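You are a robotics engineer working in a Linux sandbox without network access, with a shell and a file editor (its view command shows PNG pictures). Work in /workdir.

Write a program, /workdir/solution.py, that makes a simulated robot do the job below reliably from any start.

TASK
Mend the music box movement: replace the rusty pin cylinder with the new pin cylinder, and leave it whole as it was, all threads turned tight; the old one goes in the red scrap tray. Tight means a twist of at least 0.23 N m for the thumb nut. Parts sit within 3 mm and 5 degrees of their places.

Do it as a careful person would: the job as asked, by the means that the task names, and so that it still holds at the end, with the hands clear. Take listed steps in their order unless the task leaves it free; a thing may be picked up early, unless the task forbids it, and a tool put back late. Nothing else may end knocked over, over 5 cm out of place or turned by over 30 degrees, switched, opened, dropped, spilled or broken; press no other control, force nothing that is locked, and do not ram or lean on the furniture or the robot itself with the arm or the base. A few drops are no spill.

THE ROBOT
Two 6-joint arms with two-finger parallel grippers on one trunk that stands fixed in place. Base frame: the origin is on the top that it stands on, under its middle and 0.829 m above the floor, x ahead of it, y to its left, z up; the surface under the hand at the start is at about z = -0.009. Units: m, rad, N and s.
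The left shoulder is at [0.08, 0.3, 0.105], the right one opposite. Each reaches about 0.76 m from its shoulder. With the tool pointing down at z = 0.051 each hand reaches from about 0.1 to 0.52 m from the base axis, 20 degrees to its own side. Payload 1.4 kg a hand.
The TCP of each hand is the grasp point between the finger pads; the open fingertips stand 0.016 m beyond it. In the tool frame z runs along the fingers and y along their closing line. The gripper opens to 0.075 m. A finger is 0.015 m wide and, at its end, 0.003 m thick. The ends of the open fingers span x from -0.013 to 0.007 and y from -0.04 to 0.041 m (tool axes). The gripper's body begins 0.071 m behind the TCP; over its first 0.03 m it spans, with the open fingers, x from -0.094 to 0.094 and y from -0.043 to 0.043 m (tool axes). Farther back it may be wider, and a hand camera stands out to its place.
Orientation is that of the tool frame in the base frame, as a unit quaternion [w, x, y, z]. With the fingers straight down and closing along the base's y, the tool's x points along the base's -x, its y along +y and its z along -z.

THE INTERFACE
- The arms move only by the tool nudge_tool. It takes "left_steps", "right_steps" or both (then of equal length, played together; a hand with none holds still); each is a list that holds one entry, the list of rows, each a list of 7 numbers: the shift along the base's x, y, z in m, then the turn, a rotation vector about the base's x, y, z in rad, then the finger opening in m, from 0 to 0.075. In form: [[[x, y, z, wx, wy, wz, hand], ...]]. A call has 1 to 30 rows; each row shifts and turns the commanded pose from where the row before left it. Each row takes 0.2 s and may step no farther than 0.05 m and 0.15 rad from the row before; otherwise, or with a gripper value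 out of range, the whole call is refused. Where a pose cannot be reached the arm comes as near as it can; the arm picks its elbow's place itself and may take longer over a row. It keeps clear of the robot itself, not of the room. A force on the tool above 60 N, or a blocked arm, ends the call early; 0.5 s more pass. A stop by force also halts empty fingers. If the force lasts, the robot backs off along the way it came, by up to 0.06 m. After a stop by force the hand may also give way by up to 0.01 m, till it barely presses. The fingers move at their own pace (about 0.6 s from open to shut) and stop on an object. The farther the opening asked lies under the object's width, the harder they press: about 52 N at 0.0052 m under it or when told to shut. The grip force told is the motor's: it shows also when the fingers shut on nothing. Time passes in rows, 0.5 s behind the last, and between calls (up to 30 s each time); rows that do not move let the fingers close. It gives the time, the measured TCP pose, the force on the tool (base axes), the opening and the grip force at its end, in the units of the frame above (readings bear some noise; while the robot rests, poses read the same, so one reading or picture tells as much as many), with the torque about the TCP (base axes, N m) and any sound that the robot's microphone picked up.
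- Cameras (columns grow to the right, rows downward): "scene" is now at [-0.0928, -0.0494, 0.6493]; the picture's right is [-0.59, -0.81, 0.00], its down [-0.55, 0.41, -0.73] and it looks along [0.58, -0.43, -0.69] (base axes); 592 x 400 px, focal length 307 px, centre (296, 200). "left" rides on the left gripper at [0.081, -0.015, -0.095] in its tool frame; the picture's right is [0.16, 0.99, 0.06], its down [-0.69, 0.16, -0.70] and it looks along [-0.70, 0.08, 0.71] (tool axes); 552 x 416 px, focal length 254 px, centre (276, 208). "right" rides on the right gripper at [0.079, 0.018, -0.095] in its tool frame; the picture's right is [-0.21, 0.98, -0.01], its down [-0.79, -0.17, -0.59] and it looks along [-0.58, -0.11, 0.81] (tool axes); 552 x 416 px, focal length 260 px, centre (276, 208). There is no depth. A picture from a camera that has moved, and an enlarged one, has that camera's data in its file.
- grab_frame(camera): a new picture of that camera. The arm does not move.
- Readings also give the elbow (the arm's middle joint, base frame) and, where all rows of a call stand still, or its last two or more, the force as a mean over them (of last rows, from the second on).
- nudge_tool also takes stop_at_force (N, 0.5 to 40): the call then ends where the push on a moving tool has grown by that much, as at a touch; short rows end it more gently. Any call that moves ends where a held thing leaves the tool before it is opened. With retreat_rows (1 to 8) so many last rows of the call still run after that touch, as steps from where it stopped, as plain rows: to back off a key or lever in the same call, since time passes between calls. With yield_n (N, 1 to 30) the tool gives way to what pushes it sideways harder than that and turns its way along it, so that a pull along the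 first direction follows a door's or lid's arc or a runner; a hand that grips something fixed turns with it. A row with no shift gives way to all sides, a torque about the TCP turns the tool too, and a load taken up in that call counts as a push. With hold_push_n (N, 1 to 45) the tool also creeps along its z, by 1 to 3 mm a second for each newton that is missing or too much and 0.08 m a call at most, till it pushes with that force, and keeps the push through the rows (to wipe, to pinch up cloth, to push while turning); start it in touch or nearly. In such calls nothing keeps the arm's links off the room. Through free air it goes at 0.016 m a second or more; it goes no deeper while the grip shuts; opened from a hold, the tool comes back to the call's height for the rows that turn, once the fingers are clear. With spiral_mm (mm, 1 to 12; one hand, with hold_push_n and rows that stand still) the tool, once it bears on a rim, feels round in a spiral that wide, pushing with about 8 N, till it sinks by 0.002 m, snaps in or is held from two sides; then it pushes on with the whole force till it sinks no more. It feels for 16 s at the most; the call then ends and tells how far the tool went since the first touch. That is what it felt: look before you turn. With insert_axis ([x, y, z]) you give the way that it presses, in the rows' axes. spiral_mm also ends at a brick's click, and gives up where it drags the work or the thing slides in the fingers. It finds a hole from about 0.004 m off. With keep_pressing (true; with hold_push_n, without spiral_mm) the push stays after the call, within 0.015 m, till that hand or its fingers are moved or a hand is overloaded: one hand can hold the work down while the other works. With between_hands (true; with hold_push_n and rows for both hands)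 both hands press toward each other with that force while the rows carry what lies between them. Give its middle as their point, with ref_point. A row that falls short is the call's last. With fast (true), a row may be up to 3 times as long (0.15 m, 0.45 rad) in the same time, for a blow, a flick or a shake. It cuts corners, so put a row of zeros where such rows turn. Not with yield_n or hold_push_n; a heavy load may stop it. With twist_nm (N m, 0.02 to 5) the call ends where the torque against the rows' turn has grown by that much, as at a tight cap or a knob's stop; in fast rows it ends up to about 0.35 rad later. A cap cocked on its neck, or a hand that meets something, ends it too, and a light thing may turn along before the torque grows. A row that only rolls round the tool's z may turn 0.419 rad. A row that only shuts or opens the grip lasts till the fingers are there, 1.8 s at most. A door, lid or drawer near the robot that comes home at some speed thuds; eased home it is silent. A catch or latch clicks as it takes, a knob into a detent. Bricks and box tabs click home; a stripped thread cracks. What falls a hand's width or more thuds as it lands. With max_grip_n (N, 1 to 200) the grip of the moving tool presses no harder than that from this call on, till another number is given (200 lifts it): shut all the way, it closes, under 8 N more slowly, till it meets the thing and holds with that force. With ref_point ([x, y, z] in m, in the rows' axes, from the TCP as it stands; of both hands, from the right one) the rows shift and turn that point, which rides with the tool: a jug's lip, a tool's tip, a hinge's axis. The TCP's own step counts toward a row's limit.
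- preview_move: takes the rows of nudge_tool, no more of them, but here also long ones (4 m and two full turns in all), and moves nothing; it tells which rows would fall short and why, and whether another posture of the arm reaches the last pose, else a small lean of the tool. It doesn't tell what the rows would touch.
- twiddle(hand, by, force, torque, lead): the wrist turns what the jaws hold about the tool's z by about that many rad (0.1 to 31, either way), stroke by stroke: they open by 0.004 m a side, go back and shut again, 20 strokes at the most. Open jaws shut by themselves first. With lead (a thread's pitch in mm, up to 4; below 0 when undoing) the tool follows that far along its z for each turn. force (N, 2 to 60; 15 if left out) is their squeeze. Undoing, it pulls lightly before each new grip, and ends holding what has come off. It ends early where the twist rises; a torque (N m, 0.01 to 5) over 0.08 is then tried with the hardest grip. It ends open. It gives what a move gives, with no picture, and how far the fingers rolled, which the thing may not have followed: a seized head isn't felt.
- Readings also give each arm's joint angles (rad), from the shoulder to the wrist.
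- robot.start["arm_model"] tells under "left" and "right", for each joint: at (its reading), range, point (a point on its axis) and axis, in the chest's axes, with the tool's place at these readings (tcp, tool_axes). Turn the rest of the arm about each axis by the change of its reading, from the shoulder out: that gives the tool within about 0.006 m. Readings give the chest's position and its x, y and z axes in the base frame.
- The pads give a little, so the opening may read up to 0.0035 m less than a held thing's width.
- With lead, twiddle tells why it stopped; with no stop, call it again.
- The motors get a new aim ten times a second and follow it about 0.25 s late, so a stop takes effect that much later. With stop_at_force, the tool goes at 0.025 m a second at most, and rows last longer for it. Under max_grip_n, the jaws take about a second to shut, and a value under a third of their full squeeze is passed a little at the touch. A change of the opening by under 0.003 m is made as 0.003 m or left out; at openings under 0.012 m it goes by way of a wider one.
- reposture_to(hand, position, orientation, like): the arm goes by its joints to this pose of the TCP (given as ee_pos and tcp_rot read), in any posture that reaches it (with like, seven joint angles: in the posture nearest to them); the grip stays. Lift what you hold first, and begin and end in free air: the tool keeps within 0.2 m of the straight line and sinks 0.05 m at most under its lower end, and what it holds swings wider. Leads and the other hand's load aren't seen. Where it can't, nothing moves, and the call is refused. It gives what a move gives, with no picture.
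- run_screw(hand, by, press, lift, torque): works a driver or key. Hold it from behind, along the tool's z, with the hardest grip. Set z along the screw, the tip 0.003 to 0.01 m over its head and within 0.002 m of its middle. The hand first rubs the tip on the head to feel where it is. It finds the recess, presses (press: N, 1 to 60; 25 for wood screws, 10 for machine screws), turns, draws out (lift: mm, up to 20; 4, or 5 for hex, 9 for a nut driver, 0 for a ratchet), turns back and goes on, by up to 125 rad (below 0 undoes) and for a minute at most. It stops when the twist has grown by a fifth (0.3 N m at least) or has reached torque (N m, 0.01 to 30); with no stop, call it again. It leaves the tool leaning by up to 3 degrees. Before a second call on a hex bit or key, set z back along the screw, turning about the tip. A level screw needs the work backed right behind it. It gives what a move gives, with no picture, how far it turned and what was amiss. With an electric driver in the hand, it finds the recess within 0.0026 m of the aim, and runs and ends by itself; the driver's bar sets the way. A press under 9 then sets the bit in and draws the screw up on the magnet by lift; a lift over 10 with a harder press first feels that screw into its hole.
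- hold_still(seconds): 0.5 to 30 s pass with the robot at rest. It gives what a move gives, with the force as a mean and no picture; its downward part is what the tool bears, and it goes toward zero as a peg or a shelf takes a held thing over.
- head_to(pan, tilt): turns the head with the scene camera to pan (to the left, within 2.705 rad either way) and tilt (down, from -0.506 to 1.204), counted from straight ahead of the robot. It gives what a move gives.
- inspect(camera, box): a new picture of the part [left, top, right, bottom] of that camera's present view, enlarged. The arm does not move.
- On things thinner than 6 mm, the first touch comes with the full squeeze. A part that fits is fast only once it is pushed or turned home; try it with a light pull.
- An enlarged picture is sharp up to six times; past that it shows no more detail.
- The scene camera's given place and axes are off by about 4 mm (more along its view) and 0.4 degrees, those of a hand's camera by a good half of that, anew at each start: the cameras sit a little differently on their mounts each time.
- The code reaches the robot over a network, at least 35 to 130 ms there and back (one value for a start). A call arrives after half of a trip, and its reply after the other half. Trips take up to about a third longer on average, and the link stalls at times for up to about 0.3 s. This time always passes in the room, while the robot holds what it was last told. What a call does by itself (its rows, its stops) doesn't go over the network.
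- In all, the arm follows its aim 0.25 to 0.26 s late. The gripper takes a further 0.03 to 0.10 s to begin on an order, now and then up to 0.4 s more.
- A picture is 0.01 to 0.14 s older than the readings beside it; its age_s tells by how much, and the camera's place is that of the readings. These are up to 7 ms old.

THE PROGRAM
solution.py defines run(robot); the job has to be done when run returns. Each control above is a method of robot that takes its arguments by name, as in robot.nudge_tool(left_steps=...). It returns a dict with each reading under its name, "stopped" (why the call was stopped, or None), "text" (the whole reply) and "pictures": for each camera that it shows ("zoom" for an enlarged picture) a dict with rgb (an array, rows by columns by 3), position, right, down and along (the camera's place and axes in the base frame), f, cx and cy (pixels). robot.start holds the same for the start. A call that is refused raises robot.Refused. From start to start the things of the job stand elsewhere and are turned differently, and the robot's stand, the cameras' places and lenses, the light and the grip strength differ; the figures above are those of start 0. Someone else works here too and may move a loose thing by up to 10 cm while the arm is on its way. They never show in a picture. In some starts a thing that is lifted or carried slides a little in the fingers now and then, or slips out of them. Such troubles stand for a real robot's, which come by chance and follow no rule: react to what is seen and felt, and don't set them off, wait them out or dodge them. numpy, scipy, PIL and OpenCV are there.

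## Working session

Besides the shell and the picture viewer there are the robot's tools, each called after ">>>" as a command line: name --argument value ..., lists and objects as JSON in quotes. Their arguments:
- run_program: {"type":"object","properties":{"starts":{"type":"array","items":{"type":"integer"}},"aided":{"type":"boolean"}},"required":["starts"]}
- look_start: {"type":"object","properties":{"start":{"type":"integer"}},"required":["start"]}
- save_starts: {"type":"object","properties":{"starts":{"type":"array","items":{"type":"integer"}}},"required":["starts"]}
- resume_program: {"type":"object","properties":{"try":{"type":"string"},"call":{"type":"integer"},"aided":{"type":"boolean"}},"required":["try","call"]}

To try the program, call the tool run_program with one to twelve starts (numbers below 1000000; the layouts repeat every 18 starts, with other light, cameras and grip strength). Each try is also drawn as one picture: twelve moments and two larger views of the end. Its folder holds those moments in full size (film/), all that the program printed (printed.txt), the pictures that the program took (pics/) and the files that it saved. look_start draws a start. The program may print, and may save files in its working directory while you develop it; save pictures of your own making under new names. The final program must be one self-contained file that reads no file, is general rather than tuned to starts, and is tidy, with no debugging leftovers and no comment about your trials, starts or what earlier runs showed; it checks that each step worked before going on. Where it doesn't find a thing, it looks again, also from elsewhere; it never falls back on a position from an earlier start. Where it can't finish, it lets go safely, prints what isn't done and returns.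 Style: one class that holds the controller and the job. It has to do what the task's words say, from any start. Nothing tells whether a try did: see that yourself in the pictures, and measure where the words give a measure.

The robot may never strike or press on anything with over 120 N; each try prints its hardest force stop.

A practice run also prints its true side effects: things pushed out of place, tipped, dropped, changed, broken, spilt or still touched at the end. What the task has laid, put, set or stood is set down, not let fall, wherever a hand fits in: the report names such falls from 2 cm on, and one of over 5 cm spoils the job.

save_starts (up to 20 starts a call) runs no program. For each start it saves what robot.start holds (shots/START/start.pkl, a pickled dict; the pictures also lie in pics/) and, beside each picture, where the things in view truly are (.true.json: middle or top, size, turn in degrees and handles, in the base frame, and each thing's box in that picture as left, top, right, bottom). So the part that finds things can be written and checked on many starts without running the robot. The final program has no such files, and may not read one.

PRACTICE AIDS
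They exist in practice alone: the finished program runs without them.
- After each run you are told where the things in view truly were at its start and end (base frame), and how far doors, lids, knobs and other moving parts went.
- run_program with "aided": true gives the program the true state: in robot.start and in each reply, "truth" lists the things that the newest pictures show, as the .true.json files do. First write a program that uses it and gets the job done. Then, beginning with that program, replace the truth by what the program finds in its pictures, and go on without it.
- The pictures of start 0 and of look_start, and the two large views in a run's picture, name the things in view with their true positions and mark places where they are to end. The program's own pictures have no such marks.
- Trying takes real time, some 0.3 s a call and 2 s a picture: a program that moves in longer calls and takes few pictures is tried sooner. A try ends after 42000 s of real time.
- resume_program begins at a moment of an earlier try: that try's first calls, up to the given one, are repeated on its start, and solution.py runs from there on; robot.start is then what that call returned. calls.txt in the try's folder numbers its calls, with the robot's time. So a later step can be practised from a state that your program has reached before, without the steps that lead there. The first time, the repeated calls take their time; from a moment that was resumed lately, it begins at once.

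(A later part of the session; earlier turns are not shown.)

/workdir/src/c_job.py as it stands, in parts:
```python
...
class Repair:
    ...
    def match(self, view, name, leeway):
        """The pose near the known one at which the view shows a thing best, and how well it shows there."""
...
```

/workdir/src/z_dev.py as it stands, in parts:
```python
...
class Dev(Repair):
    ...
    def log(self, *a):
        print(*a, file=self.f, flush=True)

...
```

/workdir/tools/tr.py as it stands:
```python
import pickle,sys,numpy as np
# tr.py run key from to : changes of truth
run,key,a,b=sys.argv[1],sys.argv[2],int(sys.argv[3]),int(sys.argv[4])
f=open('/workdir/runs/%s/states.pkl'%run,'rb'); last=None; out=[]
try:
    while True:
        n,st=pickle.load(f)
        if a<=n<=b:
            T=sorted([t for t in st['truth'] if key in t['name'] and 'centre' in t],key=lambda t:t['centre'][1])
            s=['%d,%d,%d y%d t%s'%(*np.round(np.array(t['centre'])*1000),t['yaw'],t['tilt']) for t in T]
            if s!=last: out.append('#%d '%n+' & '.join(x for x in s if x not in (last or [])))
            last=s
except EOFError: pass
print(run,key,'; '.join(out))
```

```bash
cd /workdir && cat src/c_job.py
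```

```text
# ---------------------------------------------------------------- the job

NUTS = ("key side nut", "far side nut")
CYLINDERS = ("rusty cylinder", "new cylinder")
SHAPES = {"board": BOARD, "movement": MOVEMENT, "keeper": KEEPER,
          **dict.fromkeys(NUTS, NUT), **dict.fromkeys(CYLINDERS, CYLINDER)}
# seat: a part's place in the movement; loose: how far over that it rests unscrewed; way_in: the heights through which
# it is lowered; end: how far from its middle it bears; handle: the middle of what the fingers hold; width: how wide
# that is; deep: how far past it the fingertips go.
PARTS = {
    "keeper": part(seat=(0, 0, 46.4), loose=0, way_in=(21, 8, -3), end=63, handle=(22.85, 0, 12.7), width=11, deep=4.5),
    **{name: part(seat=(0, 63 * s, 63.3), loose=5.75, way_in=(17, 2.5), end=0, handle=(0, 0, -4.8), width=23.9,
                  deep=3.2) for name, s in zip(NUTS, SIDES)},
    **{name: part(seat=(0, 0, 42.4), loose=0, way_in=(11, -3), end=45, handle=(0, 0, 0), width=22.8, deep=5.5)
       for name in CYLINDERS}}
# How a fallen part may lie: its turn about its own x and y.
TUMBLES = {"keeper": [*((0, tilt) for tilt in np.linspace(-0.9, 0.9, 7)), (0.25, 0), (-0.25, 0), (0, np.pi / 2)],
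           **dict.fromkeys(NUTS, [(0, tilt) for tilt in np.linspace(0, np.pi, 7)]),
           **dict.fromkeys(CYLINDERS, [(tilt, 0) for tilt in np.linspace(-0.72, 0.72, 7)])}
# The half turns after which a part looks much the same.
FLIPS = {"keeper": [(np.pi, 0, 0), (0, 0, np.pi)], **dict.fromkeys(NUTS, [(np.pi, 0, 0)]),
         **dict.fromkeys(CYLINDERS, [(0, 0, np.pi)])}
BAR = np.array([22.85, 27, 2.1]) * MM  # a place on the keeper's bar
CRADLE = np.array([48.2, -119.3, 22.2]) * MM
PITCH = 1 * MM / (2 * np.pi)  # the threads' rise for each radian
TIGHT, TWIST = 0.28, 0.44  # N m over the twist of a free nut: the least that is taken as tight, and what is tried for
ROLL = 2.04  # how far the wrist is rolled either way
LEAN = 0.72  # how far the hand leans to right a fallen part
CLEAR = 0.112  # the hand's height over the mat on its ways
SEEN = 0.5  # the share of an outline that a picture has to bear out
PLAY = np.array([5, 11, 0, -14, 10, 11, 9]) * 1e-3  # how far friction lets each joint trail (rad)
STIFFNESS = np.array([80, 80, 80, 80, 40, 10, 10])  # of each joint (N m / rad)
DOUBT = np.array([1, 1, 0, 1, 4, 4, 4, 1, 1, 1])  # how far each joint, and the arm's foot along x, y, z, may read wrong
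REST = np.zeros(6)


def rise(height):
    return np.r_[height * UP, 0, 0, 0]


def divided(step, most):
    """A step in equal parts, each so many plain rows long at most."""
    count = 1 + int(max(length(step[:3]) / 0.0495, length(step[3:]) / 0.1495) / most)
    return [step / count] * count


def error_effects(jacobian):
    """The tool's shift and turn for an error in each of the doubtful readings."""
    return np.c_[jacobian, np.eye(6, 3)] * DOUBT


class Repair:
    def __init__(self, robot):
        self.robot = robot
        self.arms = {side: SimpleNamespace(side=side, model=robot.start["arm_model"][side], offsets=0 * DOUBT, push=0,
                                           lens=make_view(robot.start["pictures"][side]), opening=0.06, ready=False)
                     for side in ("right", "left")}
        self.arm = self.arms["right"]
        self.take(robot.start)
        for arm in self.arms.values():
            arm.aim, arm.home = arm.read, shifted(arm.read, (-0.08, 0, 0.02))
            arm.mount = arm.given_mount = inverse(arm.read) @ arm.lens["camera"]
        self.scene = make_view(robot.start["pictures"]["scene"])
        self.things = {}  # name: what holds it, and its pose there
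        self.blocked = []  # poses that the hand did not get to
        self.twists = {}  # what each nut was tightened with
        self.scale, self.mat, self.tray = 1.0, 0.004, None

    # ------------------------------------------------------------ the arms

    def take(self, reply):
        self.reply = reply
        for side, arm in self.arms.items():
            axes = Rotation.from_quat(np.roll(reply[side + "_tcp_rot"], -1)).as_matrix()
            arm.read = pose(reply[side + "_ee_pos"], axes)
            arm.jacobian = self.chain(arm.model, reply[side + "_joint angles"])[1]

    def reading(self, name):
        return self.reply[f"{self.arm.side}_{name}"]

    def chain(self, model, angles):
        """The tool's pose at these joint angles, and its shift and turn for a turn of each joint."""
        frame, axes, points = pose(self.reply["chest position"]), [], []
        turns = turn(np.subtract(angles, model["at"])[:, None] * model["axis"])
        for axis, point, spin in zip(model["axis"], model["point"], turns):
            axes.append(frame[:3, :3] @ axis)
            points.append(carry(frame, point))
            frame = frame @ pose(point - spin @ point, spin)
        tool = frame @ pose(model["tcp"], np.transpose(model["tool_axes"]))
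        return tool, np.c_[np.cross(axes, tool[:3, 3] - points), axes].T

    def outward(self, frame):
        return frame[:2, 3] - self.arm.model["point"][0][:2]

    def bearing(self, frame):
        """The heading at which the wrist has as much room to roll either way."""
        return np.arctan2(*self.outward(frame)[::-1])

    def error(self, jacobian):
        """The shift and turn from the pose as read to the true one, in a posture with this jacobian."""
        return np.reshape(error_effects(jacobian) @ self.arm.offsets, (2, 3))

    def believe(self, hand):
        """Takes this as the hand's true pose."""
        change = np.linalg.pinv(error_effects(self.arm.jacobian)) @ between(self.frame("hand"), hand)
        self.arm.offsets = self.arm.offsets + change

    def heading(self, frame):
        return self.bearing(frame) + wrap(yaw_of(frame) - self.bearing(frame))

    def roll(self, frame):
        return self.heading(frame) - self.bearing(frame @ pose(WRIST))

    def posture(self, frame):
        """With the hand truly at this pose: what the arm reads, its jacobian, and whether it gets there."""
        model = self.arm.model
        limits = 0.99 * np.transpose(model["range"])
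        angles = np.array([self.bearing(frame @ pose(WRIST)), *model["at"][1:6], -self.roll(frame)])
        for _ in range(10):
            angles = np.clip(angles, *limits)
            tool, jacobian = self.chain(model, angles)
            read = shifted(frame, *-self.error(jacobian))
            miss = between(tool, read)
            if length(miss) < 0.001:
                hand, wrist = length([self.outward(read), self.outward(read @ pose(WRIST))])
                return read, jacobian, hand > 0.165 and wrist > 0.13
            angles = angles + np.clip(np.linalg.pinv(jacobian) @ miss, -0.5, 0.5)
        return read, jacobian, False

    def as_read(self, frame):
        return self.posture(frame)[0]

    def reaches(self, frame):
        read, _, reached = self.posture(frame)
        return reached and abs(self.roll(read)) < ROLL + 0.02

    def feasible(self, frame):
        """The pose with the wrist rolled no farther than it goes, and leant outward as far as the arm needs."""
        roll = self.roll(self.as_read(frame))
        frame = shifted(frame, 0, (np.clip(roll, -ROLL, ROLL) - roll) * UP)
        if length(self.outward(frame)) < 0.3:
            return frame
        axis = np.cross([*unit(self.outward(frame)), 0], UP)
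        return next(filter(self.reaches, (shifted(frame, 0, a * axis) for a in np.arange(0, 0.7, 0.04))), frame)

    # ------------------------------------------------------------ moving

    def command(self, aim, push):
        """The pose to ask for, so that the soft joints press the hand down with that force at its aim."""
        if not push:
            return aim
        jacobian = self.posture(aim)[1]
        return shifted(aim, *np.split(-push * jacobian @ (jacobian[2] / STIFFNESS), 2))

    def play(self, rows, **options):
        """Runs rows, each a step of the hand, a new opening of the fingers or a new push. Tells why they stopped."""
        arm, steps = self.arm, []
        aim, opening, push = arm.aim, arm.opening, arm.push
        command = self.command(aim, push)
        for row in rows:
            if np.isscalar(row):
                opening = row
            elif isinstance(row, dict):
                push = row["push"]
            else:
                aim = shifted(aim, row[:3], row[3:])
            before, command = command, self.command(aim, push)
            for step in divided(between(before, command), 3 if options.get("fast") else 1):
                steps.append([*map(float, step.round(9)), float(opening)])
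        self.take(self.robot.nudge_tool(**{arm.side + "_steps": [steps]}, **options))
        astray = self.reply["stopped"] or "out of reach" in self.reply["text"]
        arm.aim, arm.opening, arm.push = (arm.read, opening, 0) if astray else (aim, opening, push)
        for name in self.held():
            if self.reading("opening") < PARTS[name].width - 0.009:
                self.note(name, self.frame(name), "room")
                raise LookupError(f"the {name} slipped out of the fingers")
        return self.reply["stopped"]

    def way(self, *goals, pace=0.03):
        """Rows that lead the hand through these poses."""
        aims, start = [self.arm.aim], self.frame("aim")
        for end in goals:
            roll = self.heading(end) - self.heading(start)
            shift, lean = np.split(between(shifted(start, 0, roll * UP), end), 2)
            count = int(np.ceil(max(1, length(shift) / pace, (abs(roll) + length(lean)) / (10 * pace))))
            for share in np.arange(1, count + 1) / count:
                frame = shifted(shifted(start, share * shift, share * roll * UP), 0, share * lean)
                aims.append(self.as_read(self.feasible(frame)))
            start = end
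        return [step for a, b in zip(aims, aims[1:]) for step in divided(between(a, b), 2.2)]

    def quiver(self, frame, first=2.2, count=10):
        """Rows of a fading to and fro at this pose, which frees the joints from their friction."""
        swings = np.r_[0, np.linspace(first, 0.8, count) * (-1) ** np.arange(count, 0, -1), 0]
        return list(np.outer(np.diff(swings), self.posture(frame)[1] @ PLAY))

    def go(self, *goals, pace=0.03):
        rows = self.way(*goals, pace=pace)
        while rows and not self.play(rows[:30], fast=True):
            del rows[:30]

    def above(self, frame):
        return shifted(frame, max(self.mat + CLEAR - frame[2, 3], 0) * UP)

    def travel(self, goal):
        """Up, across and down to a pose in free air. A miss beyond what friction allows is an error in the aim."""
        self.go(self.above(self.frame("hand")), self.above(goal), goal)
        miss = self.ease()[:3]
        if length(self.reading("ft_force")) < 10:
            self.arm.aim = shifted(self.arm.aim, miss - np.clip(miss, -0.007, 0.007))

    def ease(self):
        """A row that takes all push and twist off the hand."""
        return between(self.arm.aim, self.arm.read)

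    def settle(self, goal, tolerance=1.3 * MM):
        """Brings the hand to rest at a pose. Unless something is in the way, the miss shows where it really aims."""
        for _ in range(3):
            self.play(self.way(goal) + self.quiver(goal), fast=True)
            miss = self.ease()
            self.log('settle', miss[:3] * 1000, np.degrees(miss[3:]), 'F%.1f' % length(self.reading("ft_force")))  # DEV
            if length(self.reading("ft_force")) > 4 and length(miss[:3]) > 0.003:
                return
            self.arm.aim = shifted(self.arm.aim, np.clip(0.6 * miss[:3], -0.003, 0.003), 0.5 * miss[3:])
            if length(between(self.frame("hand"), goal)[:3] * [1, 1, 0.5]) < tolerance:
                return

    def glide(self, height):
        """Straight up or down, slowly, and quivering so that the hand keeps to the line."""
        goal = shifted(self.frame("aim"), height * UP)
        rows = self.way(goal, pace=max(0.002, abs(height) / 25)) + [REST] * 2
        self.play(np.add(rows, self.quiver(goal, 1.0, len(rows) - 1)), fast=True)

    def hover(self, frame):
        """Takes the hand over a place, or as near to that as suits the arm."""
        outward = self.outward(frame)
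        frame = shifted(frame, [*unit(outward) * np.clip(length(outward), 0.2, 0.43) - outward, 0])
        self.travel(pose((*frame[:2, 3], self.mat + CLEAR), hand_down(self.bearing(frame))))

    def use(self, side):
        """Goes on with that arm. At first it learns how its camera sits and how far its joints read wrong."""
        if self.arm.side != side and self.arm.ready:
            self.travel(self.arm.home)
        self.arm = self.arms[side]
        if not self.arm.ready:
            self.hover(self.frame("movement"))
            self.calibrate()
            self.overlook()
            self.arm.ready = True

    # ------------------------------------------------------------ where things are

    @staticmethod
    def need(result, trouble):
        if not result:
            raise RuntimeError(trouble)
        return result

    def frame(self, name):
        if name == "room":
            return np.eye(4)
        if name in ("hand", "aim"):
            return shifted(self.arm.read if name == "hand" else self.arm.aim, *self.error(self.arm.jacobian))
        holder, local = self.things[name]
        return self.frame(holder) @ local

    def holder(self, name):
        return self.things[name][0]

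    def held(self):
        return [name for name in self.things if self.holder(name) == "hand"]

    def note(self, name, frame, holder=None):
        holder = holder or self.holder(name)
        self.things[name] = holder, inverse(self.frame(holder)) @ frame

    def shape(self, name):
        return self.tray if name == "tray" else scaled(SHAPES[name], self.scale)

    def seat(self, name, height=0.0):
        return self.frame("movement") @ pose(PARTS[name].seat * self.scale + height * UP)

    def level(self, name):
        """A part's pose, taken as level unless it clearly leans."""
        frame = self.frame(name)
        return frame if frame[2, 2] < 0.99 and self.holder(name) == "room" else flat(frame[:3, 3], yaw_of(frame))

    def stance(self, name, spin=(0, 0, 0)):
        """The pose of a part that is turned like this and rests on the ground at the origin."""
        frame = pose(axes=turn(spin))
        return shifted(frame, -corners(self.shape(name), frame)[:, 2].min() * UP)

    def height(self, name):
        """How far a part is over its seat."""
        return self.frame(name)[2, 3] - self.seat(name)[2, 3]

    def misfit(self, name, target):
        """Shift and turn from a part to a target, without the turn of a round part about its own axis."""
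        frame = self.frame(name)
        miss = between(frame, target)
        if name != "keeper":
            axis = 2 if name in NUTS else 1
            miss[3:] = np.cross(frame[:3, axis], target[:3, axis])
        return miss

    def bodies(self, *but):
        return [(self.shape(name), self.frame(name)) for name in self.things if name not in but]

    def screens(self, name):
        """What may hide a thing."""
        return self.bodies(name, "board", "tray") + [(fingers(self.reading("opening")), self.frame("hand"))]

    def obstacles(self, *but):
        return self.bodies("board", *but) + [(self.shape("board")[2:] + AROUND, self.frame("board")),
                                             (scaled(KEY, self.scale), self.frame("movement"))]

    # ------------------------------------------------------------ seeing

    def look(self, points=None, margin=0.008, scene=False):
        """A new picture, enlarged to these points."""
        arm = self.arm
        lens = self.scene if scene else {**arm.lens, "camera": self.frame("hand") @ arm.mount}
        pixels = np.array([[0, 0], lens["size"]])
        if points is not None:
            around = np.reshape(points, (-1, 1, 3)) + margin * np.array(oblong(-1, 1, -1, 1, 0))
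            pixels = np.clip(project(lens, around.reshape(-1, 3)), *pixels)
        size = np.round(lens["size"] * np.clip(np.max(np.ptp(pixels, axis=0) / lens["size"]), 1 / 6, 1))
        corner = np.clip(np.round((pixels.max(0) + pixels.min(0) - size) / 2), 0, lens["size"] - size)
        cutout = [int(edge) for edge in (*corner, *corner + size)]
        reply = self.robot.inspect(camera="scene" if scene else arm.side, box=cutout)
        view = make_view(reply["pictures"]["zoom"])
        if not scene:
            arm.read = view["camera"] @ inverse(arm.given_mount)
            view["camera"] = self.frame("hand") @ arm.mount
        return view

    def face(self, point):
        x, y, z = point - self.scene["camera"][:3, 3]
        self.take(self.robot.head_to(pan=float(np.arctan2(y, x)), tilt=float(min(np.arctan2(-z, np.hypot(x, y)), 1.2))))
        self.take(self.robot.hold_still(seconds=0.5))
        self.scene = make_view(self.robot.grab_frame(camera="scene")["pictures"]["scene"])

    def calibrate(self):
        """Finds the camera's place on the hand from how it sees the fingers."""
        shape = fingers(self.reading("opening"), True)
        view = {**self.look(corners(shape, self.frame("hand")), 0.004), "camera": self.arm.given_mount}
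        starts = search(view, shape, [np.eye(4)], 0.008, level=False)
        found, support = best_fit(view, shape, starts, [0.003] * 3 + [1e-5] * 3, (), np.eye(4))
        self.log('calib', found[:3, 3] * 1000, round(support, 2))  # DEV
        if support > 0.4:
            self.arm.mount = inverse(found) @ self.arm.given_mount

    def match(self, view, name, leeway):
        """The pose near the known one at which the view shows a thing best, and how well it shows there."""
        shape, known = self.shape(name), self.frame(name)
        ray = unit(known[:3, 3] - view["camera"][:3, 3])
        found, support = known, 0.0
        for share in (1, 0.4, 0.25):
            spins = np.linspace(-1, 1, 5 + 2 * int(share * leeway[5] / 0.08)) if leeway[5] > 0.04 else [0]
            self.note(name, found)
            others, starts = self.screens(name), [found]
            for depth in np.arange(-2, 3) * share * leeway[2]:
                guesses = [shifted(found, depth * ray, share * spin * leeway[5] * UP) for spin in spins]
                starts += search(view, shape, guesses, 3 * share * leeway[0], others, 2, False)
            found, support = max((found, support), best_fit(view, shape, starts, leeway, others, known), key=second)
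            if not 0.3 < support < SEEN + 0.12:
                break
        self.note(name, known)
        d = between(known, found); self.log(name[:8], d[:3] * 1000, np.degrees(d[3:]), 'S%.2f' % support + '*' * (share < 1), 'hand', (inverse(self.frame("hand")) @ found)[:3, 3] * 1000)  # DEV
        return found, support

    def sight(self, shift=0.004, lean=0.015):
        """Looks at the movement. It stands level, so what differs in height and lean is the arm's error.

        When an arm sees it for the first time, all that differs is taken as that arm's error.
        """
        view = self.look(corners(self.shape("movement"), self.frame("movement")), 2.5 * shift)
        found, support = self.match(view, "movement", np.repeat([shift, lean], 3))
        if support < SEEN + 0.15:
            wider = self.match(view, "movement", [0.012, 0.012, shift, 2 * lean, 2 * lean, 0.4])
            found, support = max((found, support), wider, key=second)
        if support < SEEN + 0.06:
            return None
        if self.arm.ready:
            self.note("movement", flat((*found[:2, 3], self.mat), yaw_of(found)))
        self.believe(self.frame("movement") @ inverse(found) @ self.frame("hand"))
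        view["camera"] = self.frame("hand") @ self.arm.mount
        return view

    def overlook(self):
        """Looks at the movement from above. If it is gone from there, the head's camera looks for it."""
        for _ in range(3):
            self.hover(self.frame("movement") @ pose((-0.02, 0, 0)))
            view = self.sight(0.008, 0.02 if self.arm.ready else 0.06)
            if view:
                return view
            self.travel(self.arm.home)
            self.find_movement()
        raise RuntimeError("the hand's camera does not show the movement")

    def measure(self, name, view=None, shift=0.002, lean=0.002, yaw=0.02):
        """Corrects a part's pose from a picture. Tells how well it showed, or 0 if it did not."""
        own = view is None
        view = view or self.look(corners(self.shape(name), self.frame(name)), 0.004 + 3 * shift)
        leeway = [shift, shift, min(shift, 0.003), lean, lean, 0.001 if name in NUTS else yaw]
        found, support = self.match(view, name, leeway)
        if support < SEEN:
            return 0.0
        if own and self.holder(name) == "movement":
            slide = between(self.frame(name), found)[:3] * [1, 1, 0]
            self.note("movement", shifted(self.frame("movement"), slide))
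        self.note(name, found)
        return support

    # ------------------------------------------------------------ finding

    def find_mat(self):
        for side in (-0.15, 0.25, -0.5):
            self.face(np.array([0.33, side, 0]))
            mats = [patch for patch in patches(self.scene, green(cv2.blur(self.scene["rgb"], (3, 3))), self.mat)
                    if 0.1 < patch[1] < 0.3 and 0.15 < patch[2] < 0.6 and length(patch[0][:2, 3]) < 0.65]
            if mats:
                return max(mats, key=lambda patch: patch[3])[0]
        raise RuntimeError("the repair board is not in sight")

    def find_movement(self):
        """Finds the movement on the mat with the head's camera, and its size from the height that it seems to have."""
        mat, shape = self.find_mat(), self.shape("movement")
        for name in self.things:
            if self.holder(name) == "movement":
                shape = shape + placed(self.shape(name), self.things[name][1])
        leeway = [0.02, 0.02, 0.03, 0.005, 0.005, 0.1]
        spots = [mat @ pose((x, y, 0)) for x in (-0.05, 0.05) for y in np.arange(-2, 3) * 0.1]
        for yaws in (np.arange(-3, 4) * 0.1, np.arange(63) * 0.1):
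            view = self.look(carry(mat, oblong(-0.13, 0.2, -0.26, 0.26, 0)), scene=True)
            starts = search(view, shape, [spot @ flat(0, yaw) for spot in spots for yaw in yaws], 0.06, count=6)
            found, support = best_fit(view, shape, starts, leeway, ())
            self.log('scene movement', found[:3, 3] * 1000, round(support, 2))  # DEV
            view = self.look(corners(shape, found), 0.015, scene=True)
            eye = view["camera"][:3, 3]
            guesses = [shifted(found, share * (found[:3, 3] - eye)) for share in (-0.03, -0.015, 0, 0.015, 0.03)]
            found, support = best_fit(view, shape, search(view, shape, guesses, 0.01, level=False), leeway, ())
            self.log('scene movement', found[:3, 3] * 1000, round(support, 2))  # DEV
            if support > SEEN:
                share = (eye[2] - self.mat) / (eye[2] - found[2, 3])
                self.note("movement", flat(eye + share * (found[:3, 3] - eye), yaw_of(found)), "room")
                return share
        raise RuntimeError("the movement is not in sight")

    def find_board(self):
        mat, shape, others = self.find_mat(), self.shape("board"), self.bodies("board")
        for yaws in (np.arange(-3, 4) * 0.015, np.arange(-30, 31) * 0.02):
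            view = self.look(carry(mat, oblong(-0.13, 0.15, -0.26, 0.26, 0)), scene=True)
            guesses = [mat @ flat(0, end + yaw) @ pose((0, y, 0))
                       for y in (-0.06, -0.02, 0.02, 0.06) for end in (0, np.pi) for yaw in yaws]
            starts = search(view, shape, guesses, 0.03, others, 6)
            found, support = best_fit(view, shape, starts, [0.01, 0.01, 0.002, 0.005, 0.005, 0.03], others)
            self.log('scene board', found[:3, 3] * 1000, np.degrees([yaw_of(found)]), round(support, 2))  # DEV
            if support > SEEN:
                break
        self.need(support > 0.6 * SEEN, "the repair board's edges are not in sight")
        self.note("board", flat((*found[:2, 3], self.mat), yaw_of(found)), "room")
        return view

    def spot_tray(self, view):
        """Looks for a red patch of the tray's size. Its hue depends on the camera, so several are tried."""
        hue, saturation, _ = cv2.split(cv2.cvtColor(np.float32(cv2.blur(view["rgb"], (3, 3))), cv2.COLOR_RGB2HSV))
        trays = [(frame, width, span) for limit in range(-4, 24, 3)
                 for frame, width, span, area in patches(view, ((hue + 30) % 360 < limit + 30) & (saturation > 0.4),
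                                                         self.mat + 0.014)
                 if 0.055 < width < 0.098 and 0.11 < span < 0.175 and area > 0.88 * width * span
                 and length(frame[:2, 3] - self.frame("board")[:2, 3]) < 0.28
                 and length(frame[:2, 3] - self.frame("movement")[:2, 3]) > 0.07]
        self.log('tray', len(trays), [np.r_[t[0][:2, 3] * 1000, np.degrees(yaw_of(t[0])), t[1] * 1000, t[2] * 1000] for t in trays[len(trays) // 2:][:1]])  # DEV
        if trays:
            frame, width, span = trays[len(trays) // 2]
            self.tray = open_box(width / 2 / MM, span / 2 / MM, 17, 3)
            self.note("tray", flat((*frame[:2, 3], self.mat), yaw_of(frame)), "room")
        return bool(trays)

    def lookouts(self, name):
        """Hovers where a thing was seen last, then over the board and round it."""
        spots = [self.frame(name)] if name in self.things else []
        spots += [self.frame("board") @ pose((x, y, 0)) for x, y in (
            (-0.03, -0.11), (0.06, -0.11), (-0.06, 0.08), (0.04, 0.08), (-0.02, -0.2), (-0.13, 0), (0, 0.2))]
        for spot in spots:
            self.hover(spot)
            yield spot

    def find_tray(self):
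        for _ in self.lookouts("tray"):
            if self.spot_tray(self.look()) or self.spot_tray(self.look(self.frame("board")[:3, 3], 0.25, scene=True)):
                return
        raise RuntimeError("the scrap tray is not in sight")

    def survey(self):
        for name in ("keeper", "rusty cylinder", *NUTS):
            self.things[name] = "movement", pose(PARTS[name].seat)
        self.scale *= self.find_movement()
        for name in ("keeper", "rusty cylinder", *NUTS):
            self.note(name, self.seat(name))
        self.spot_tray(self.find_board())
        self.note("new cylinder", self.frame("board") @ pose(CRADLE * self.scale), "room")
        self.use("right")
        if "tray" not in self.things:
            self.find_tray()
```

```bash
cd /workdir && ./lg 056_start122 | grep -n "=====\|TWISTS\|Trying" ; cat lg; cat lgs
```

```text
16:===== 0 lay_aside key side nut after call 15
122:===== 1 lay_aside far side nut after call 101
219:===== 2 lay_aside keeper after call 182
252:===== 3 scrap rusty cylinder after call 203
282:===== 4 put_in new cylinder after call 225
330:===== 5 put_in keeper after call 256
373:===== 6 screw_on far side nut after call 284
468:TWISTS 26 [0.01 0.04 0.0 0.01 0.03 0.05] 0.07 
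482:TWISTS 26 [0.01 0.01 0.05 0.02 0.03 0.01] 0.07 
496:TWISTS 18 [0.02 0.03 0.02 -0.01 0.02 0.05] 0.07 
513:TWISTS 10 [0.0 0.0 0.02 0.05 0.02 -0.02] 0.07 
527:TWISTS 10 [0.01 0.0 0.0 -0.01 0.03 -0.01] 0.07 
541:TWISTS 10 [0.05 0.0 0.03 0.05 0.06 0.0] 0.07 
558:TWISTS 10 [-0.04 0.04 0.0 0.02 0.01 0.04] 0.07 
574:TWISTS 10 [0.04 -0.02 0.04 0.02 0.05 0.05] 0.07 
588:TWISTS 10 [-0.03 -0.01 0.01 -0.01 0.03 -0.02] 0.07 
591:===== 7 screw_on key side nut after call 461
712:TWISTS 26 [0.15 0.19 0.29 0.44 0.14 0.16] 0.08 
726:TWISTS 26 [0.16 0.19 0.23 0.25 0.27 0.23] 0.08 
740:TWISTS 18 [0.18 0.23 0.22 0.3 0.27 0.33] 0.08 
757:TWISTS 18 [0.15 0.3 0.26 0.28 0.29 0.36] 0.08 
771:TWISTS 18 [0.29 0.33 0.32 0.2 0.33 0.4] 0.08 
774:===== 8 check_on rusty cylinder after call 606
779:===== 9 look_over movement after call 609
#!/bin/bash
# lg run [sed range]
f=$(ls -d /workdir/runs/$1 2>/dev/null || ls -d /workdir/runs/$1* | head -1)
tr -s ' ' < $f/log.txt | tr -d ',' | sed 's/\[ /[/g; s/ \]/]/g; s/-0\.\([] ]\)/0\1/g; s/\.\([] ]\)/\1/g' | sed -n "${2:-1,\$}p"
#!/bin/bash
# short log: lgs run from to (call numbers)
/workdir/lg $1 | awk -v a=$2 -v b=$3 'match($0,/^ ?#[0-9]+/){n=substr($0,RSTART,RLENGTH); gsub(/[ #]/,"",n); n+=0} n>=a && n<=b' | grep -vE "File|~~|raise|self\.|^$|TROUB|return|^settle|^merits" | sed 's/ -> t[0-9]*/ ->/; s/max_g=/g/; s/stopped in row//; s/(right hand): //; s/the torque grew by the amount asked/TWIST/; s/twist=0.15/tw/; s/ \[0 0 0\] S/ S/' | cut -c1-${4:-170}
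```

```bash
cd /workdir && ./lgs 056_start122 295 372 200; python3 tools/tr.py 056_start122 thumb 295 461 | head -80
```

```text
#295 far side [-0.1 0.1 -0.1] [0 0.1 0] S0.76 hand [-1.9 -0.6 7.5]
LINE [-3.1 -2.3 -17.7] [-0.2 0.4 0]
 #296 r=[-2.9 0 -11.7] [0.2 0 0] n12 op0 -> [378.8 -88.9 93] [0.3 0.9 147.9] F [1 0 0] Mz -0.01 op 23.6 31 
 #297 r=[-0.1 -1 1.1] [0 -0.2 -0.1] n12 op0 -> [378.9 -90.8 94] [0.3 0.9 147.7] F [-4 -2 -2] Mz -0.02 op 23.6 31 
#298 movement [-0.3 0.1 0.9] [0 0.1 0] S0.73 hand [37.2 53.5 90.4]
#299 far side [0 0 0] [-0.1 0 0] S0.78 hand [-1.8 -0.6 7.5]
LINE [-0.4 0.1 1.7] [0.2 -0.3 0]
 #300 r=[0 0 -14.5] [0 0 0] n10 op0 -> [380.6 -91.1 90.9] [0.6 0 147.6] F [2 4 5] Mz -0.03 op 23.6 31 
#301 movement [0.1 0.6 -0.5] [0.1 0 0] S0.73 hand [34.8 55 87.4]
#302 far side [0 0 0.1] [0.1 0.2 0] S0.78 hand [-1.8 -0.6 7.4]
SINK [2 -0.8 12.6] [2 -0.8 12.6]
 #303 r=[0 0 15.4] [0 0 0] n10 op0 -> [377.6 -91.3 95.5] [0.3 0.7 147.7] F [0 0 -1] Mz -0.04 op 23.6 32 
#304 movement [-0.3 0.5 0.2] [0 0 0.1] S0.75 hand [37 52 92.3]
#305 far side [0 0.1 -0.1] [0.1 0 0] S0.79 hand [-1.8 -0.6 7.5]
LINE [-0.6 2.2 -0.1] [0 -0.2 0]
 #306 r=[-1.7 1.7 0.2] [0 -0.2 0.1] n12 op0 -> [377 -87.8 95.2] [0.4 0.7 147.6] F [0 0 0] Mz 0.0 op 23.6 32 
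#307 movement [0.1 -0.1 0.2] [0 -0.1 0] S0.75 hand [39.6 54.6 91.6]
#308 far side [0 0 0] S0.80 hand [-1.8 -0.6 7.5]
LINE [-0.1 -1.4 0.4] [0 -0.2 0]
 #309 r=[0 -0.8 0.3] [-0.1 -0.2 0.1] n12 op0 -> [377 -89.9 96] [0.2 0.3 147.7] F [1 0 -1] Mz -0.03 op 23.6 31 
#310 movement [0.1 -0.2 0] [0.1 0 -0.1] S0.75 hand [38 52.9 92.6]
#311 far side [0 0 0] S0.80 hand [-1.8 -0.6 7.5]
LINE [0.1 0.5 -0.2] [0.3 0.1 0]
 #312 r=[0 0 -14.5] [0 0 0] n10 op0 -> [377.8 -89.6 84.9] [0.3 -0.1 147.7] F [1 2 1] Mz -0.03 op 23.6 32 
#313 movement [-0.1 0.2 0.3] [0 0.1 0] S0.75 hand [36.7 54.2 81.6]
#314 far side [0 -0.1 0.1] [-0.1 0 0] S0.82 hand [-1.8 -0.6 7.4]
SINK [-0.3 0.2 6.3] [-0.3 0.2 6.3]
 #315 tw r=[-4 0.6 1.5] [-3.3 1.9 -223.4] n10 op0 -> [375.4 -91.6 84.4] [0.5 1.2 -75.3] F [0 -1 1] Mz 0.13 op 23.6 31 
 #316 r=[4 -0.6 0.7] [3.3 -1.9 223.4] n24 op40 -> [377.7 -89.7 84.7] [0.2 0.2 147.8] F [0 0 0] Mz 0.03 op 39.6 0 
#317 far side [-0.3 0.3 -0.9] S0.77 hand [-1.8 -0.5 7.6]
 #318 g40 r=[-14.6 -2.3 -31.3] [-1.5 5.9 0] n2 op0 -> [376.9 -89.4 82.9] [0.3 0.5 147.8] F [0 1 11] Mz 0.02 op 23.6 32 
 #319 tw r=[4.9 -11 1.8] [-21.9 -11.3 -222.3] n10 op0 -> [375.6 -92.6 82.2] [-0.4 1.7 -74.8] F [-1 0 10] Mz 0.05 op 23.6 32 
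 #320 r=[9.8 13.7 28.9] [8.7 -5.1 223.4] n24 op40 -> [377.2 -90.5 83.2] [0.1 0.3 147.7] F [-1 -1 -1] Mz -0.05 op 39.6 0 
#321 far side [0.6 -1.1 -0.6] S0.76 hand [-1.4 -1.6 7.1]
 #322 g40 r=[-14.7 -2.4 -31.4] [-1.6 5.9 0] n2 op0 -> [376 -88.1 81.8] [0.2 0.8 148] F [-2 -2 9] Mz 0.02 op 23.2 32 
 #323 tw r=[4.9 -11 1.8] [-21.9 -11.3 -222.3] n10 op0 -> [375.4 -92.9 80.8] [-0.4 1.3 -75.5] F [2 0 10] Mz 0.06 op 23.2 31 
 #324 r=[10.5 14.2 29.3] [8.7 -5.1 223.4] n24 op40 -> [378.1 -87.9 84.8] [0.4 0.1 147.8] F [-1 1 0] Mz -0.04 op 39.2 0 
#325 far side [-1.1 1.3 -0.6] S0.78 hand [-1.6 1.2 8.9]
 #326 g40 r=[-14.7 -2.4 -31.5] [-1.6 5.9 0] n2 op0 -> [375.8 -87.8 83.2] [0.3 0.6 147.8] F [1 1 13] Mz -0.02 op 24.0 32 
 #327 tw r=[4.9 -11 1.7] [-21.9 -11.3 -222.3] n10 op0 -> [375.8 -93.1 82.1] [-0.4 1.5 -75] F [2 2 12] Mz 0.09 op 24.0 32 
 #328 r=[9.4 12.7 28.1] [8.7 -5.1 223.4] n24 op40 -> [378 -89.7 82.4] [0.2 0.3 148] F [0 1 -1] Mz -0.03 op 39.6 0 
#329 far side [0.8 -1.1 -0.8] S0.77 hand [-1.4 -0.1 7.3]
 #330 g40 r=[-14.8 -2.5 -31.4] [-1.6 5.9 0] n2 op0 -> [376.7 -89 80.6] [0.2 0.7 148] F [-3 -2 11] Mz 0.05 op 23.2 31 
 #331 tw r=[4.9 -10.9 1.8] [-21.9 -11.3 -222.3] n10 op0 -> [375.8 -93.1 79.5] [-0.1 1.5 -75] F [1 0 12] Mz 0.08 op 23.2 31 
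 #332 r=[10 13.4 29.1] [8.7 -5.1 223.4] n24 op40 -> [377.5 -89.1 80] [0.2 0.3 148] F [0 1 -1] Mz 0.02 op 39.2 0 
#333 far side [0 0.4 -0.3] S0.78 hand [-1.2 -0.2 5.5]
 #334 g40 r=[-14.8 -2.5 -31.4] [-1.6 5.9 0] n2 op0 -> [376.1 -89 78.7] [0.3 0.6 148] F [0 1 12] Mz -0.03 op 23.6 32 
 #335 tw r=[4.9 -10.9 1.8] [-21.9 -11.3 -222.3] n10 op0 -> [375.7 -93.5 77.6] [-0.3 1.5 -74.8] F [2 0 12] Mz 0.05 op 23.6 32 
 #336 r=[10.2 13.4 30.4] [8.7 -5.1 223.4] n24 op40 -> [377.8 -90.2 82.1] [0.2 0.3 148] F [-2 -1 0] Mz -0.01 op 39.6 0 
#337 far side [-0.5 0.6 -0.8] S0.77 hand [-2.8 -0.9 8.3]
 #338 g40 r=[-14.8 -2.4 -31.5] [-1.6 5.9 0] n2 op0 -> [376.8 -88.5 81.9] [0.4 0.6 148.1] F [-2 -1 11] Mz 0.02 op 23.2 37 
 #339 tw r=[4.9 -10.9 1.8] [-22 -11.3 -222.3] n10 op0 -> [375.9 -92.2 80.7] [0.1 1.5 -74.5] F [0 -1 12] Mz 0.05 op 23.2 36 
 #340 r=[9.6 14.4 28.5] [8.7 -5.1 223.4] n24 op40 -> [377.9 -89.4 78.7] [0.1 0.4 148] F [-2 -1 -1] Mz 0.02 op 39.2 0 
#341 far side [0.4 -0.7 -0.6] S0.79 hand [-1.6 -0.4 5.7]
 #342 g40 r=[-14.9 -2.5 -31.5] [-1.6 5.9 0] n2 op0 -> [375.8 -88.3 77.5] [0 0.9 148.1] F [-3 -3 8] Mz 0.05 op 23.6 32 
 #343 tw r=[4.9 -10.9 1.7] [-21.9 -11.3 -222.3] n10 op0 -> [375.6 -93 78.5] [-0.3 1.3 -20.5] F [-5 0 0] Mz -0.05 op 23.6 31  9 TWIST; RESET 
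 #344 r=[0 0 2] [0 0 0] n2 op40 -> [376.1 -92.5 79.3] [-0.2 1.3 -19.8] F [-3 -2 -2] Mz -0.03 op 39.6 0 
 #345 r=[1.3 1.1 1] [2.4 -0.3 85.2] n17 op40 -> [377.7 -93.4 78.8] [0.2 0.8 65.8] F [-2 -2 -1] Mz 0.02 op 39.6 0 
 #346 r=[-0.5 0.9 1.6] [0.1 0.1 -0.5] n12 op40 -> [376.6 -92 81.4] [0.3 0.9 65.2] F [-3 -2 -2] Mz 0.03 op 39.6 0 
#347 movement [2.8 0.3 0.4] [-0.3 -0.2 0] S0.74 hand [55.4 -34.8 76.7]
far side [0.4 -0.2 -0.6] S0.84 hand [-3.6 -2.4 8.1]
#348 far side [0 0.1 0.1] S0.80 hand [-3.6 -2.3 8.1]
 #349 r=[3.7 1.2 -0.6] [0.1 -0.3 22.6] n13 op40 -> [381.5 -91.4 79] [0.3 0.7 88.1] F [2 2 1] Mz -0.03 op 39.6 0 
 #350 r=[-0.6 0.4 1.1] [-0.1 0 -0.2] n12 op40 -> [380.8 -90 80.6] [0.1 0.7 87.9] F [-1 -1 0] Mz 0.04 op 39.6 0 
#351 far side [-1 0.4 0] S0.80 hand [-1.6 1.5 7.5]
 #352 g200 r=[-20.9 1.2 -61.4] [-2.2 10.6 0.1] n4 op0 -> [378 -88.3 77.8] [0 1.8 88.1] F [-2 -2 22] Mz 0.02 op 23.2 54 
 #353 r=[0.9 -0.3 0.6] [-0.9 -0.4 -3.9] n1 op0 -> [378.6 -89.6 77.4] [-0.6 1.8 85.1] F [-2 -2 22] Mz 0.08 op 23.2 54 
 #354 r=[0.9 -0.3 0.5] [-0.9 -0.4 -3.9] n1 op0 -> [378.5 -89.9 77.2] [-0.8 1.9 81.3] F [0 2 24] Mz 0.11 op 23.2 53 
 #355 r=[0.9 -0.4 0.5] [-0.9 -0.4 -3.9] n1 op0 -> [378.8 -90.1 77.3] [-0.8 1.7 77.5] F [-1 0 22] Mz 0.07 op 23.2 54 
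 #356 r=[0.8 -0.4 0.5] [-0.9 -0.4 -3.9] n1 op0 -> [378.9 -90.1 77.2] [-1.2 2 73.2] F [-2 0 22] Mz 0.08 op 23.2 54 
 #357 r=[0.8 -0.5 0.5] [-0.9 -0.4 -3.9] n1 op0 -> [379.1 -90.6 77.3] [-1.1 1.9 69.5] F [0 -1 22] Mz 0.1 op 23.2 53 
 #358 r=[0.8 -0.5 0.4] [-0.9 -0.4 -3.9] n1 op0 -> [379.1 -90.7 77.3] [-1.2 1.8 65.3] F [1 -1 21] Mz 0.12 op 23.2 53 
 #359 r=[15.1 0.7 58.6] [3.2 -9 1.4] n5 op40 -> [379 -91.8 78.5] [-1 1.3 65.5] F [1 1 1] Mz 0.05 op 39.2 0 
TWISTS 26 [0.01 0.04 0.0 0.01 0.03 0.05] 0.07 
#360 movement [1.8 -0.4 -0.1] [0 -0.2 -0.2] S0.72 hand [54.8 -33 75.1]
#361 far side [0 -0.1 -0.2] S0.78 hand [-2.7 -1.2 5.1]
 #362 r=[1 -0.4 -0.2] [0.2 -0.3 12] n12 op40 -> [380.5 -91 80.1] [0 0.6 77.3] F [1 0 -1] Mz 0.07 op 39.2 0 
#363 far side [-1.3 1.1 0.2] S0.79 hand [-2.3 1.3 6.9]
 #364 g200 r=[-18.9 0.7 -60.2] [-2.4 10 0.1] n4 op0 -> [378.9 -90.3 77.2] [-0.2 2.1 77.3] F [-2 -2 20] Mz -0.07 op 23.6 53 
 #365 r=[0.9 -0.4 0.5] [-0.9 -0.4 -3.9] n1 op0 -> [379.1 -90.8 76.9] [-0.6 2.1 74.6] F [-2 -2 22] Mz 0.08 op 23.2 53 
 #366 r=[0.8 -0.5 0.5] [-0.9 -0.4 -3.9] n1 op0 -> [378.9 -90.9 76.9] [-1 2 70.6] F [-1 -1 21] Mz 0.08 op 23.2 54 
 #367 r=[0.8 -0.5 0.5] [-0.9 -0.4 -3.9] n1 op0 -> [379 -91.1 76.9] [-0.9 1.8 67.1] F [0 -1 20] Mz 0.12 op 23.2 54 
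 #368 r=[0.8 -0.6 0.4] [-0.9 -0.5 -3.9] n1 op0 -> [378.9 -91.2 76.8] [-1.1 1.8 62.9] F [0 0 21] Mz 0.09 op 23.2 53 
 #369 r=[0.8 -0.6 0.4] [-0.8 -0.5 -3.9] n1 op0 -> [378.9 -91.6 76.8] [-1.3 2 58.9] F [-1 -1 20] Mz 0.1 op 23.2 53 
 #370 r=[0.7 -0.7 0.3] [-0.8 -0.5 -3.9] n1 op0 -> [378.9 -91.7 76.8] [-1.2 2 54.8] F [1 0 22] Mz 0.08 op 23.2 53 
 #371 r=[13.3 2.3 57.8] [3.7 -8.4 1.4] n5 op40 -> [379.5 -90.6 79] [-0.4 0.7 55] F [6 3 1] Mz 0.03 op 39.2 0 
TWISTS 26 [0.01 0.01 0.05 0.02 0.03 0.01] 0.07 
#372 movement [1.2 -0.5 0.3] [-0.2 0.2 0.1] S0.75 hand [50.4 -42.1 74.4]
056_start122 thumb #295 343,-287,14 y-150 t0 & 380,-91,101 y-147 t0; #296 377,-92,81 y-147 t1; #297 377,-93,82 y-147 t1; #300 379,-94,80 y-147 t0; #303 376,-95,84 y-147 t1; #306 376,-91,83 y-147 t1; #309 375,-93,84 y-147 t0; #312 376,-93,74 y-147 t0; #315 376,-93,73 y-9 t0; #319 376,-93,72 y127 t0; #323 376,-93,72 y-94 t0; #327 376,-93,71 y43 t0; #330 376,-93,71 y42 t0; #331 376,-93,70 y179 t0; #335 376,-93,70 y-43 t0; #338 376,-93,70 y-44 t0; #339 376,-93,69 y93 t0; #340 376,-93,69 y92 t0; #343 376,-93,69 y-75 t0; #344 376,-93,69 y-74 t0; #352 377,-93,69 y-75 t0; #353 377,-93,69 y-78 t0; #354 377,-93,69 y-82 t0; #355 377,-93,69 y-86 t0; #356 377,-93,69 y-90 t0; #357 377,-93,69 y-94 t0; #358 376,-93,69 y-98 t0; #359 376,-93,69 y-99 t0; #364 377,-93,69 y-99 t0; #365 377,-93,69 y-101 t0; #366 377,-93,69 y-105 t0; #367 377,-93,69 y-108 t0; #368 377,-93,69 y-112 t0; #369 377,-93,69 y-116 t0; #370 377,-93,69 y-120 t0; #371 376,-93,69 y-120 t0; #376 377,-93,69 y-120 t0; #377 377,-93,69 y-122 t0; #378 376,-93,69 y-126 t0; #379 376,-93,69 y-131 t0; #380 376,-93,69 y-135 t0; #381 376,-93,69 y-139 t0; #382 376,-93,69 y-143 t0; #390 377,-93,69 y-143 t0; #391 377,-93,69 y-146 t0; #392 377,-93,69 y-150 t0; #393 377,-93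,69 y-153 t0; #394 377,-93,69 y-157 t0; #395 376,-93,69 y-161 t0; #396 376,-93,69 y-165 t0; #402 377,-93,69 y-165 t0; #403 376,-93,68 y-167 t0; #404 376,-93,68 y-171 t0; #405 376,-93,68 y-176 t0; #406 376,-93,68 y-180 t0; #407 376,-93,68 y177 t0; #408 376,-93,68 y172 t0; #414 377,-93,68 y172 t0; #415 377,-93,68 y170 t0; #416 376,-93,68 y166 t0; #417 376,-93,68 y162 t0; #418 376,-93,68 y158 t0; #419 376,-93,68 y153 t0; #420 376,-93,68 y149 t0; #429 376,-93,68 y146 t0; #430 376,-93,68 y143 t0; #431 376,-93,68 y139 t0; #432 376,-93,68 y135 t0; #433 376,-93,68 y131 t0; #434 376,-93,68 y127 t0; #442 376,-93,68 y124 t0; #443 376,-93,68 y121 t0; #444 376,-93,68 y116 t0; #445 376,-93,68 y112 t0; #446 376,-93,68 y108 t0; #447 376,-93,68 y104 t0; #454 376,-93,68 y101 t0; #455 376,-93,68 y97 t0; #456 376,-93,68 y93 t0; #457 376,-93,68 y90 t0; #458 376,-93,68 y85 t0; #459 376,-93,68 y81 t0
```

```bash
cd /workdir && python3 - <<'E'
import glob,re,numpy as np
firsts=[]
for f in sorted(glob.glob('runs/0[45]*/log.txt')):
    seq=[]
    for l in open(f):
        if l.startswith('====='):
            if seq: firsts.append((f.split('/')[1],seq))
            seq=[]
        m=re.match(r'TWISTS (\d+) \[(.*?)\]',l)
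        if m:
            t=[float(x) for x in m.group(2).replace(',',' ').split()]
            seq.append(round(float(np.convolve([0,0]+t,[.5,.5]).max()),2))
    if seq: firsts.append((f.split('/')[1],seq))
print(len(firsts))
print(np.round(np.percentile([s[0] for _,s in firsts],[0,1,2,5,10,25,50,75,100]),2))
for n,s in firsts:
    if s[0]<0.25 or max(s)<0.4: print(n,s)
E
```

```text
94
[0.01 0.04 0.04 0.15 0.24 0.32 0.4  0.43 0.52]
043_start59 [0.06, 0.43, 0.44, 0.34, 0.32]
044_start57 [0.18, 0.41, 0.45, 0.46]
044_start60 [0.17, 0.38, 0.36, 0.45, 0.35]
045_start73 [0.21, 0.12, 0.38, 0.44, 0.32]
045_start80 [0.01, 0.33, 0.35, 0.47, 0.42]
045_start80 [0.24, 0.4, 0.42, 0.32, 0.26, 0.45]
045_start88 [0.24, 0.06, 0.34, 0.4, 0.42]
054_start90 [0.26, 0.39, 0.38, 0.32, 0.35]
054_start92 [0.04, 0.34, 0.39, 0.44, 0.35]
054_start98 [0.12, 0.4, 0.47, 0.51]
056_start122 [0.04, 0.04, 0.04, 0.04, 0.01, 0.06, 0.03, 0.05, 0.01]
056_start122 [0.36, 0.26, 0.3, 0.32, 0.36]
056_start124 [0.23, 0.33, 0.42, 0.45, 0.45]
```

```bash
cd /workdir && ./lg 056_start114 | grep -n "=====\|Trying\|LookupError\|merits\|parking\|tray" | head -80
```

```text
8:tray 0 []
14:#15 tray 0 []
15:#16 tray 6 [array([211.2 -342.8 -10.7 77.6 150.4])]
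17:===== 0 lay_aside key side nut after call 16
18:merits key side nut {'right': np.float64(5.85) 'left': 0}
91:parking keeper [-56 80] gap 14.1 0 lean 0 yaw -6
92:parking key side nut [-68 80] gap 16.6 0 lean 0 yaw -6
96:tray 6 [array([214.3 -343.5 -10.7 76.2 158.8])]
97:parking keeper [-52 80] gap 14.7 0 lean 0 yaw -6
98:parking key side nut [-64 80] gap 17.0 0 lean 0 yaw -10
106:===== 1 lay_aside far side nut after call 92
107:merits far side nut {'right': np.float64(5.85) 'left': 0}
186:parking keeper [-48 70] gap 14.2 0 lean 0 yaw -6
187:parking far side nut [-28 160] gap 10.5 0 lean 0 yaw -10
191:tray 0 []
192:parking keeper [-52 70] gap 13.9 0 lean 0 yaw -11
193:parking far side nut [-28 160] gap 8.8 0 lean 0 yaw -6
201:===== 2 lay_aside keeper after call 172
202:merits keeper {'right': np.float64(2.1671753530036577) 'left': np.float64(0.6058782388125767)}
214:parking keeper [-48 70] gap 14.4 0 lean 0 yaw -6
218:tray 0 []
219:parking keeper [-48 70] gap 14.6 0 lean 0 yaw -6
227:===== 3 scrap rusty cylinder after call 189
228:merits rusty cylinder {'right': np.float64(1.6705407728601505) 'left': 0}
239:#198 tray 0 []
240:#199 tray 6 [array([211.4 -343.5 -11  77.7 150.5])]
245: raise LookupError("this grip does not serve at the scrap tray")
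246:LookupError: this grip does not serve at the scrap tray
248:parking rusty cylinder [0 -20] gap 4.0 0 lean 0 yaw 14
252:tray 0 []
253:parking rusty cylinder [0 -20] gap 4.0 0 lean 0 yaw 14
261:merits rusty cylinder {'right': np.float64(0.3791969254868007) 'left': 0}
310: raise LookupError(f"the fingers do not get round the {name}")
311:LookupError: the fingers do not get round the rusty cylinder
316:#240 tray 0 []
333:merits rusty cylinder {'right': np.float64(0.3073341977584125) 'left': 0}
347:#255 tray 0 []
348:#256 tray 6 [array([209.1 -344.5 -9.2 77.3 150.2])]
353: raise LookupError("this grip does not serve at the scrap tray")
354:LookupError: this grip does not serve at the scrap tray
356:parking rusty cylinder [8 -40] gap 4.7 0 lean 13 yaw -165
360:tray 7 [array([210.4 -345.2 -9.2 73.4 154.3])]
361:parking rusty cylinder [0 -20] gap 5.1 0 lean 16 yaw 14
369:merits rusty cylinder {'right': np.float64(0.4778939166485356) 'left': 0}
381:#276 tray 0 []
382:#277 tray 6 [array([208.4 -344.8 -8.9 77.4 150.6])]
387: raise LookupError("this grip does not serve at the scrap tray")
388:LookupError: this grip does not serve at the scrap tray
390:parking rusty cylinder [0 -20] gap 5.2 0 lean 13 yaw 14
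394:tray 0 []
395:parking rusty cylinder [0 -30] gap 5.6 0 lean 15 yaw -165
403:merits rusty cylinder {'right': np.float64(0.2355746126832552) 'left': 0}
415:#297 tray 0 []
416:#298 tray 6 [array([207.8 -344.9 -8.5 77.4 150.7])]
421: raise LookupError("this grip does not serve at the scrap tray")
422:LookupError: this grip does not serve at the scrap tray
424:parking rusty cylinder [0 -30] gap 6.5 0 lean 8 yaw 14
428:tray 6 [array([209.8 -345.2 -8.5 74.7 155.8])]
429:parking rusty cylinder [8 -40] gap 6.4 0 lean 10 yaw -165
437:merits rusty cylinder {'right': np.float64(1.066580684069695) 'left': 0}
452:#320 tray 6 [array([207.8 -348.9 -8.6 73.4 147.5])]
461:#329 tray 6 [array([208  -349  -8.6 73.6 147.6])]
464:===== 4 put_in new cylinder after call 330
468:merits new cylinder {'right': np.float64(2.25) 'left': 0}
509:===== 5 put_in keeper after call 360
510:merits keeper {'right': np.float64(2.25) 'left': 0}
552:===== 6 screw_on far side nut after call 388
553:merits far side nut {'right': np.float64(6.868172028515942) 'left': np.float64(0.0)}
694:===== 7 screw_on key side nut after call 499
695:merits key side nut {'right': np.float64(8.774999999999999) 'left': np.float64(0.0)}
791:===== 8 check_on rusty cylinder after call 579
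793:#581 tray 0 []
794:#582 tray 6 [array([207.6 -345.1 -8.3 77.3 150.3])]
797:===== 9 look_over movement after call 583
811:merits far side nut {'right': np.float64(5.85) 'left': 0}
```

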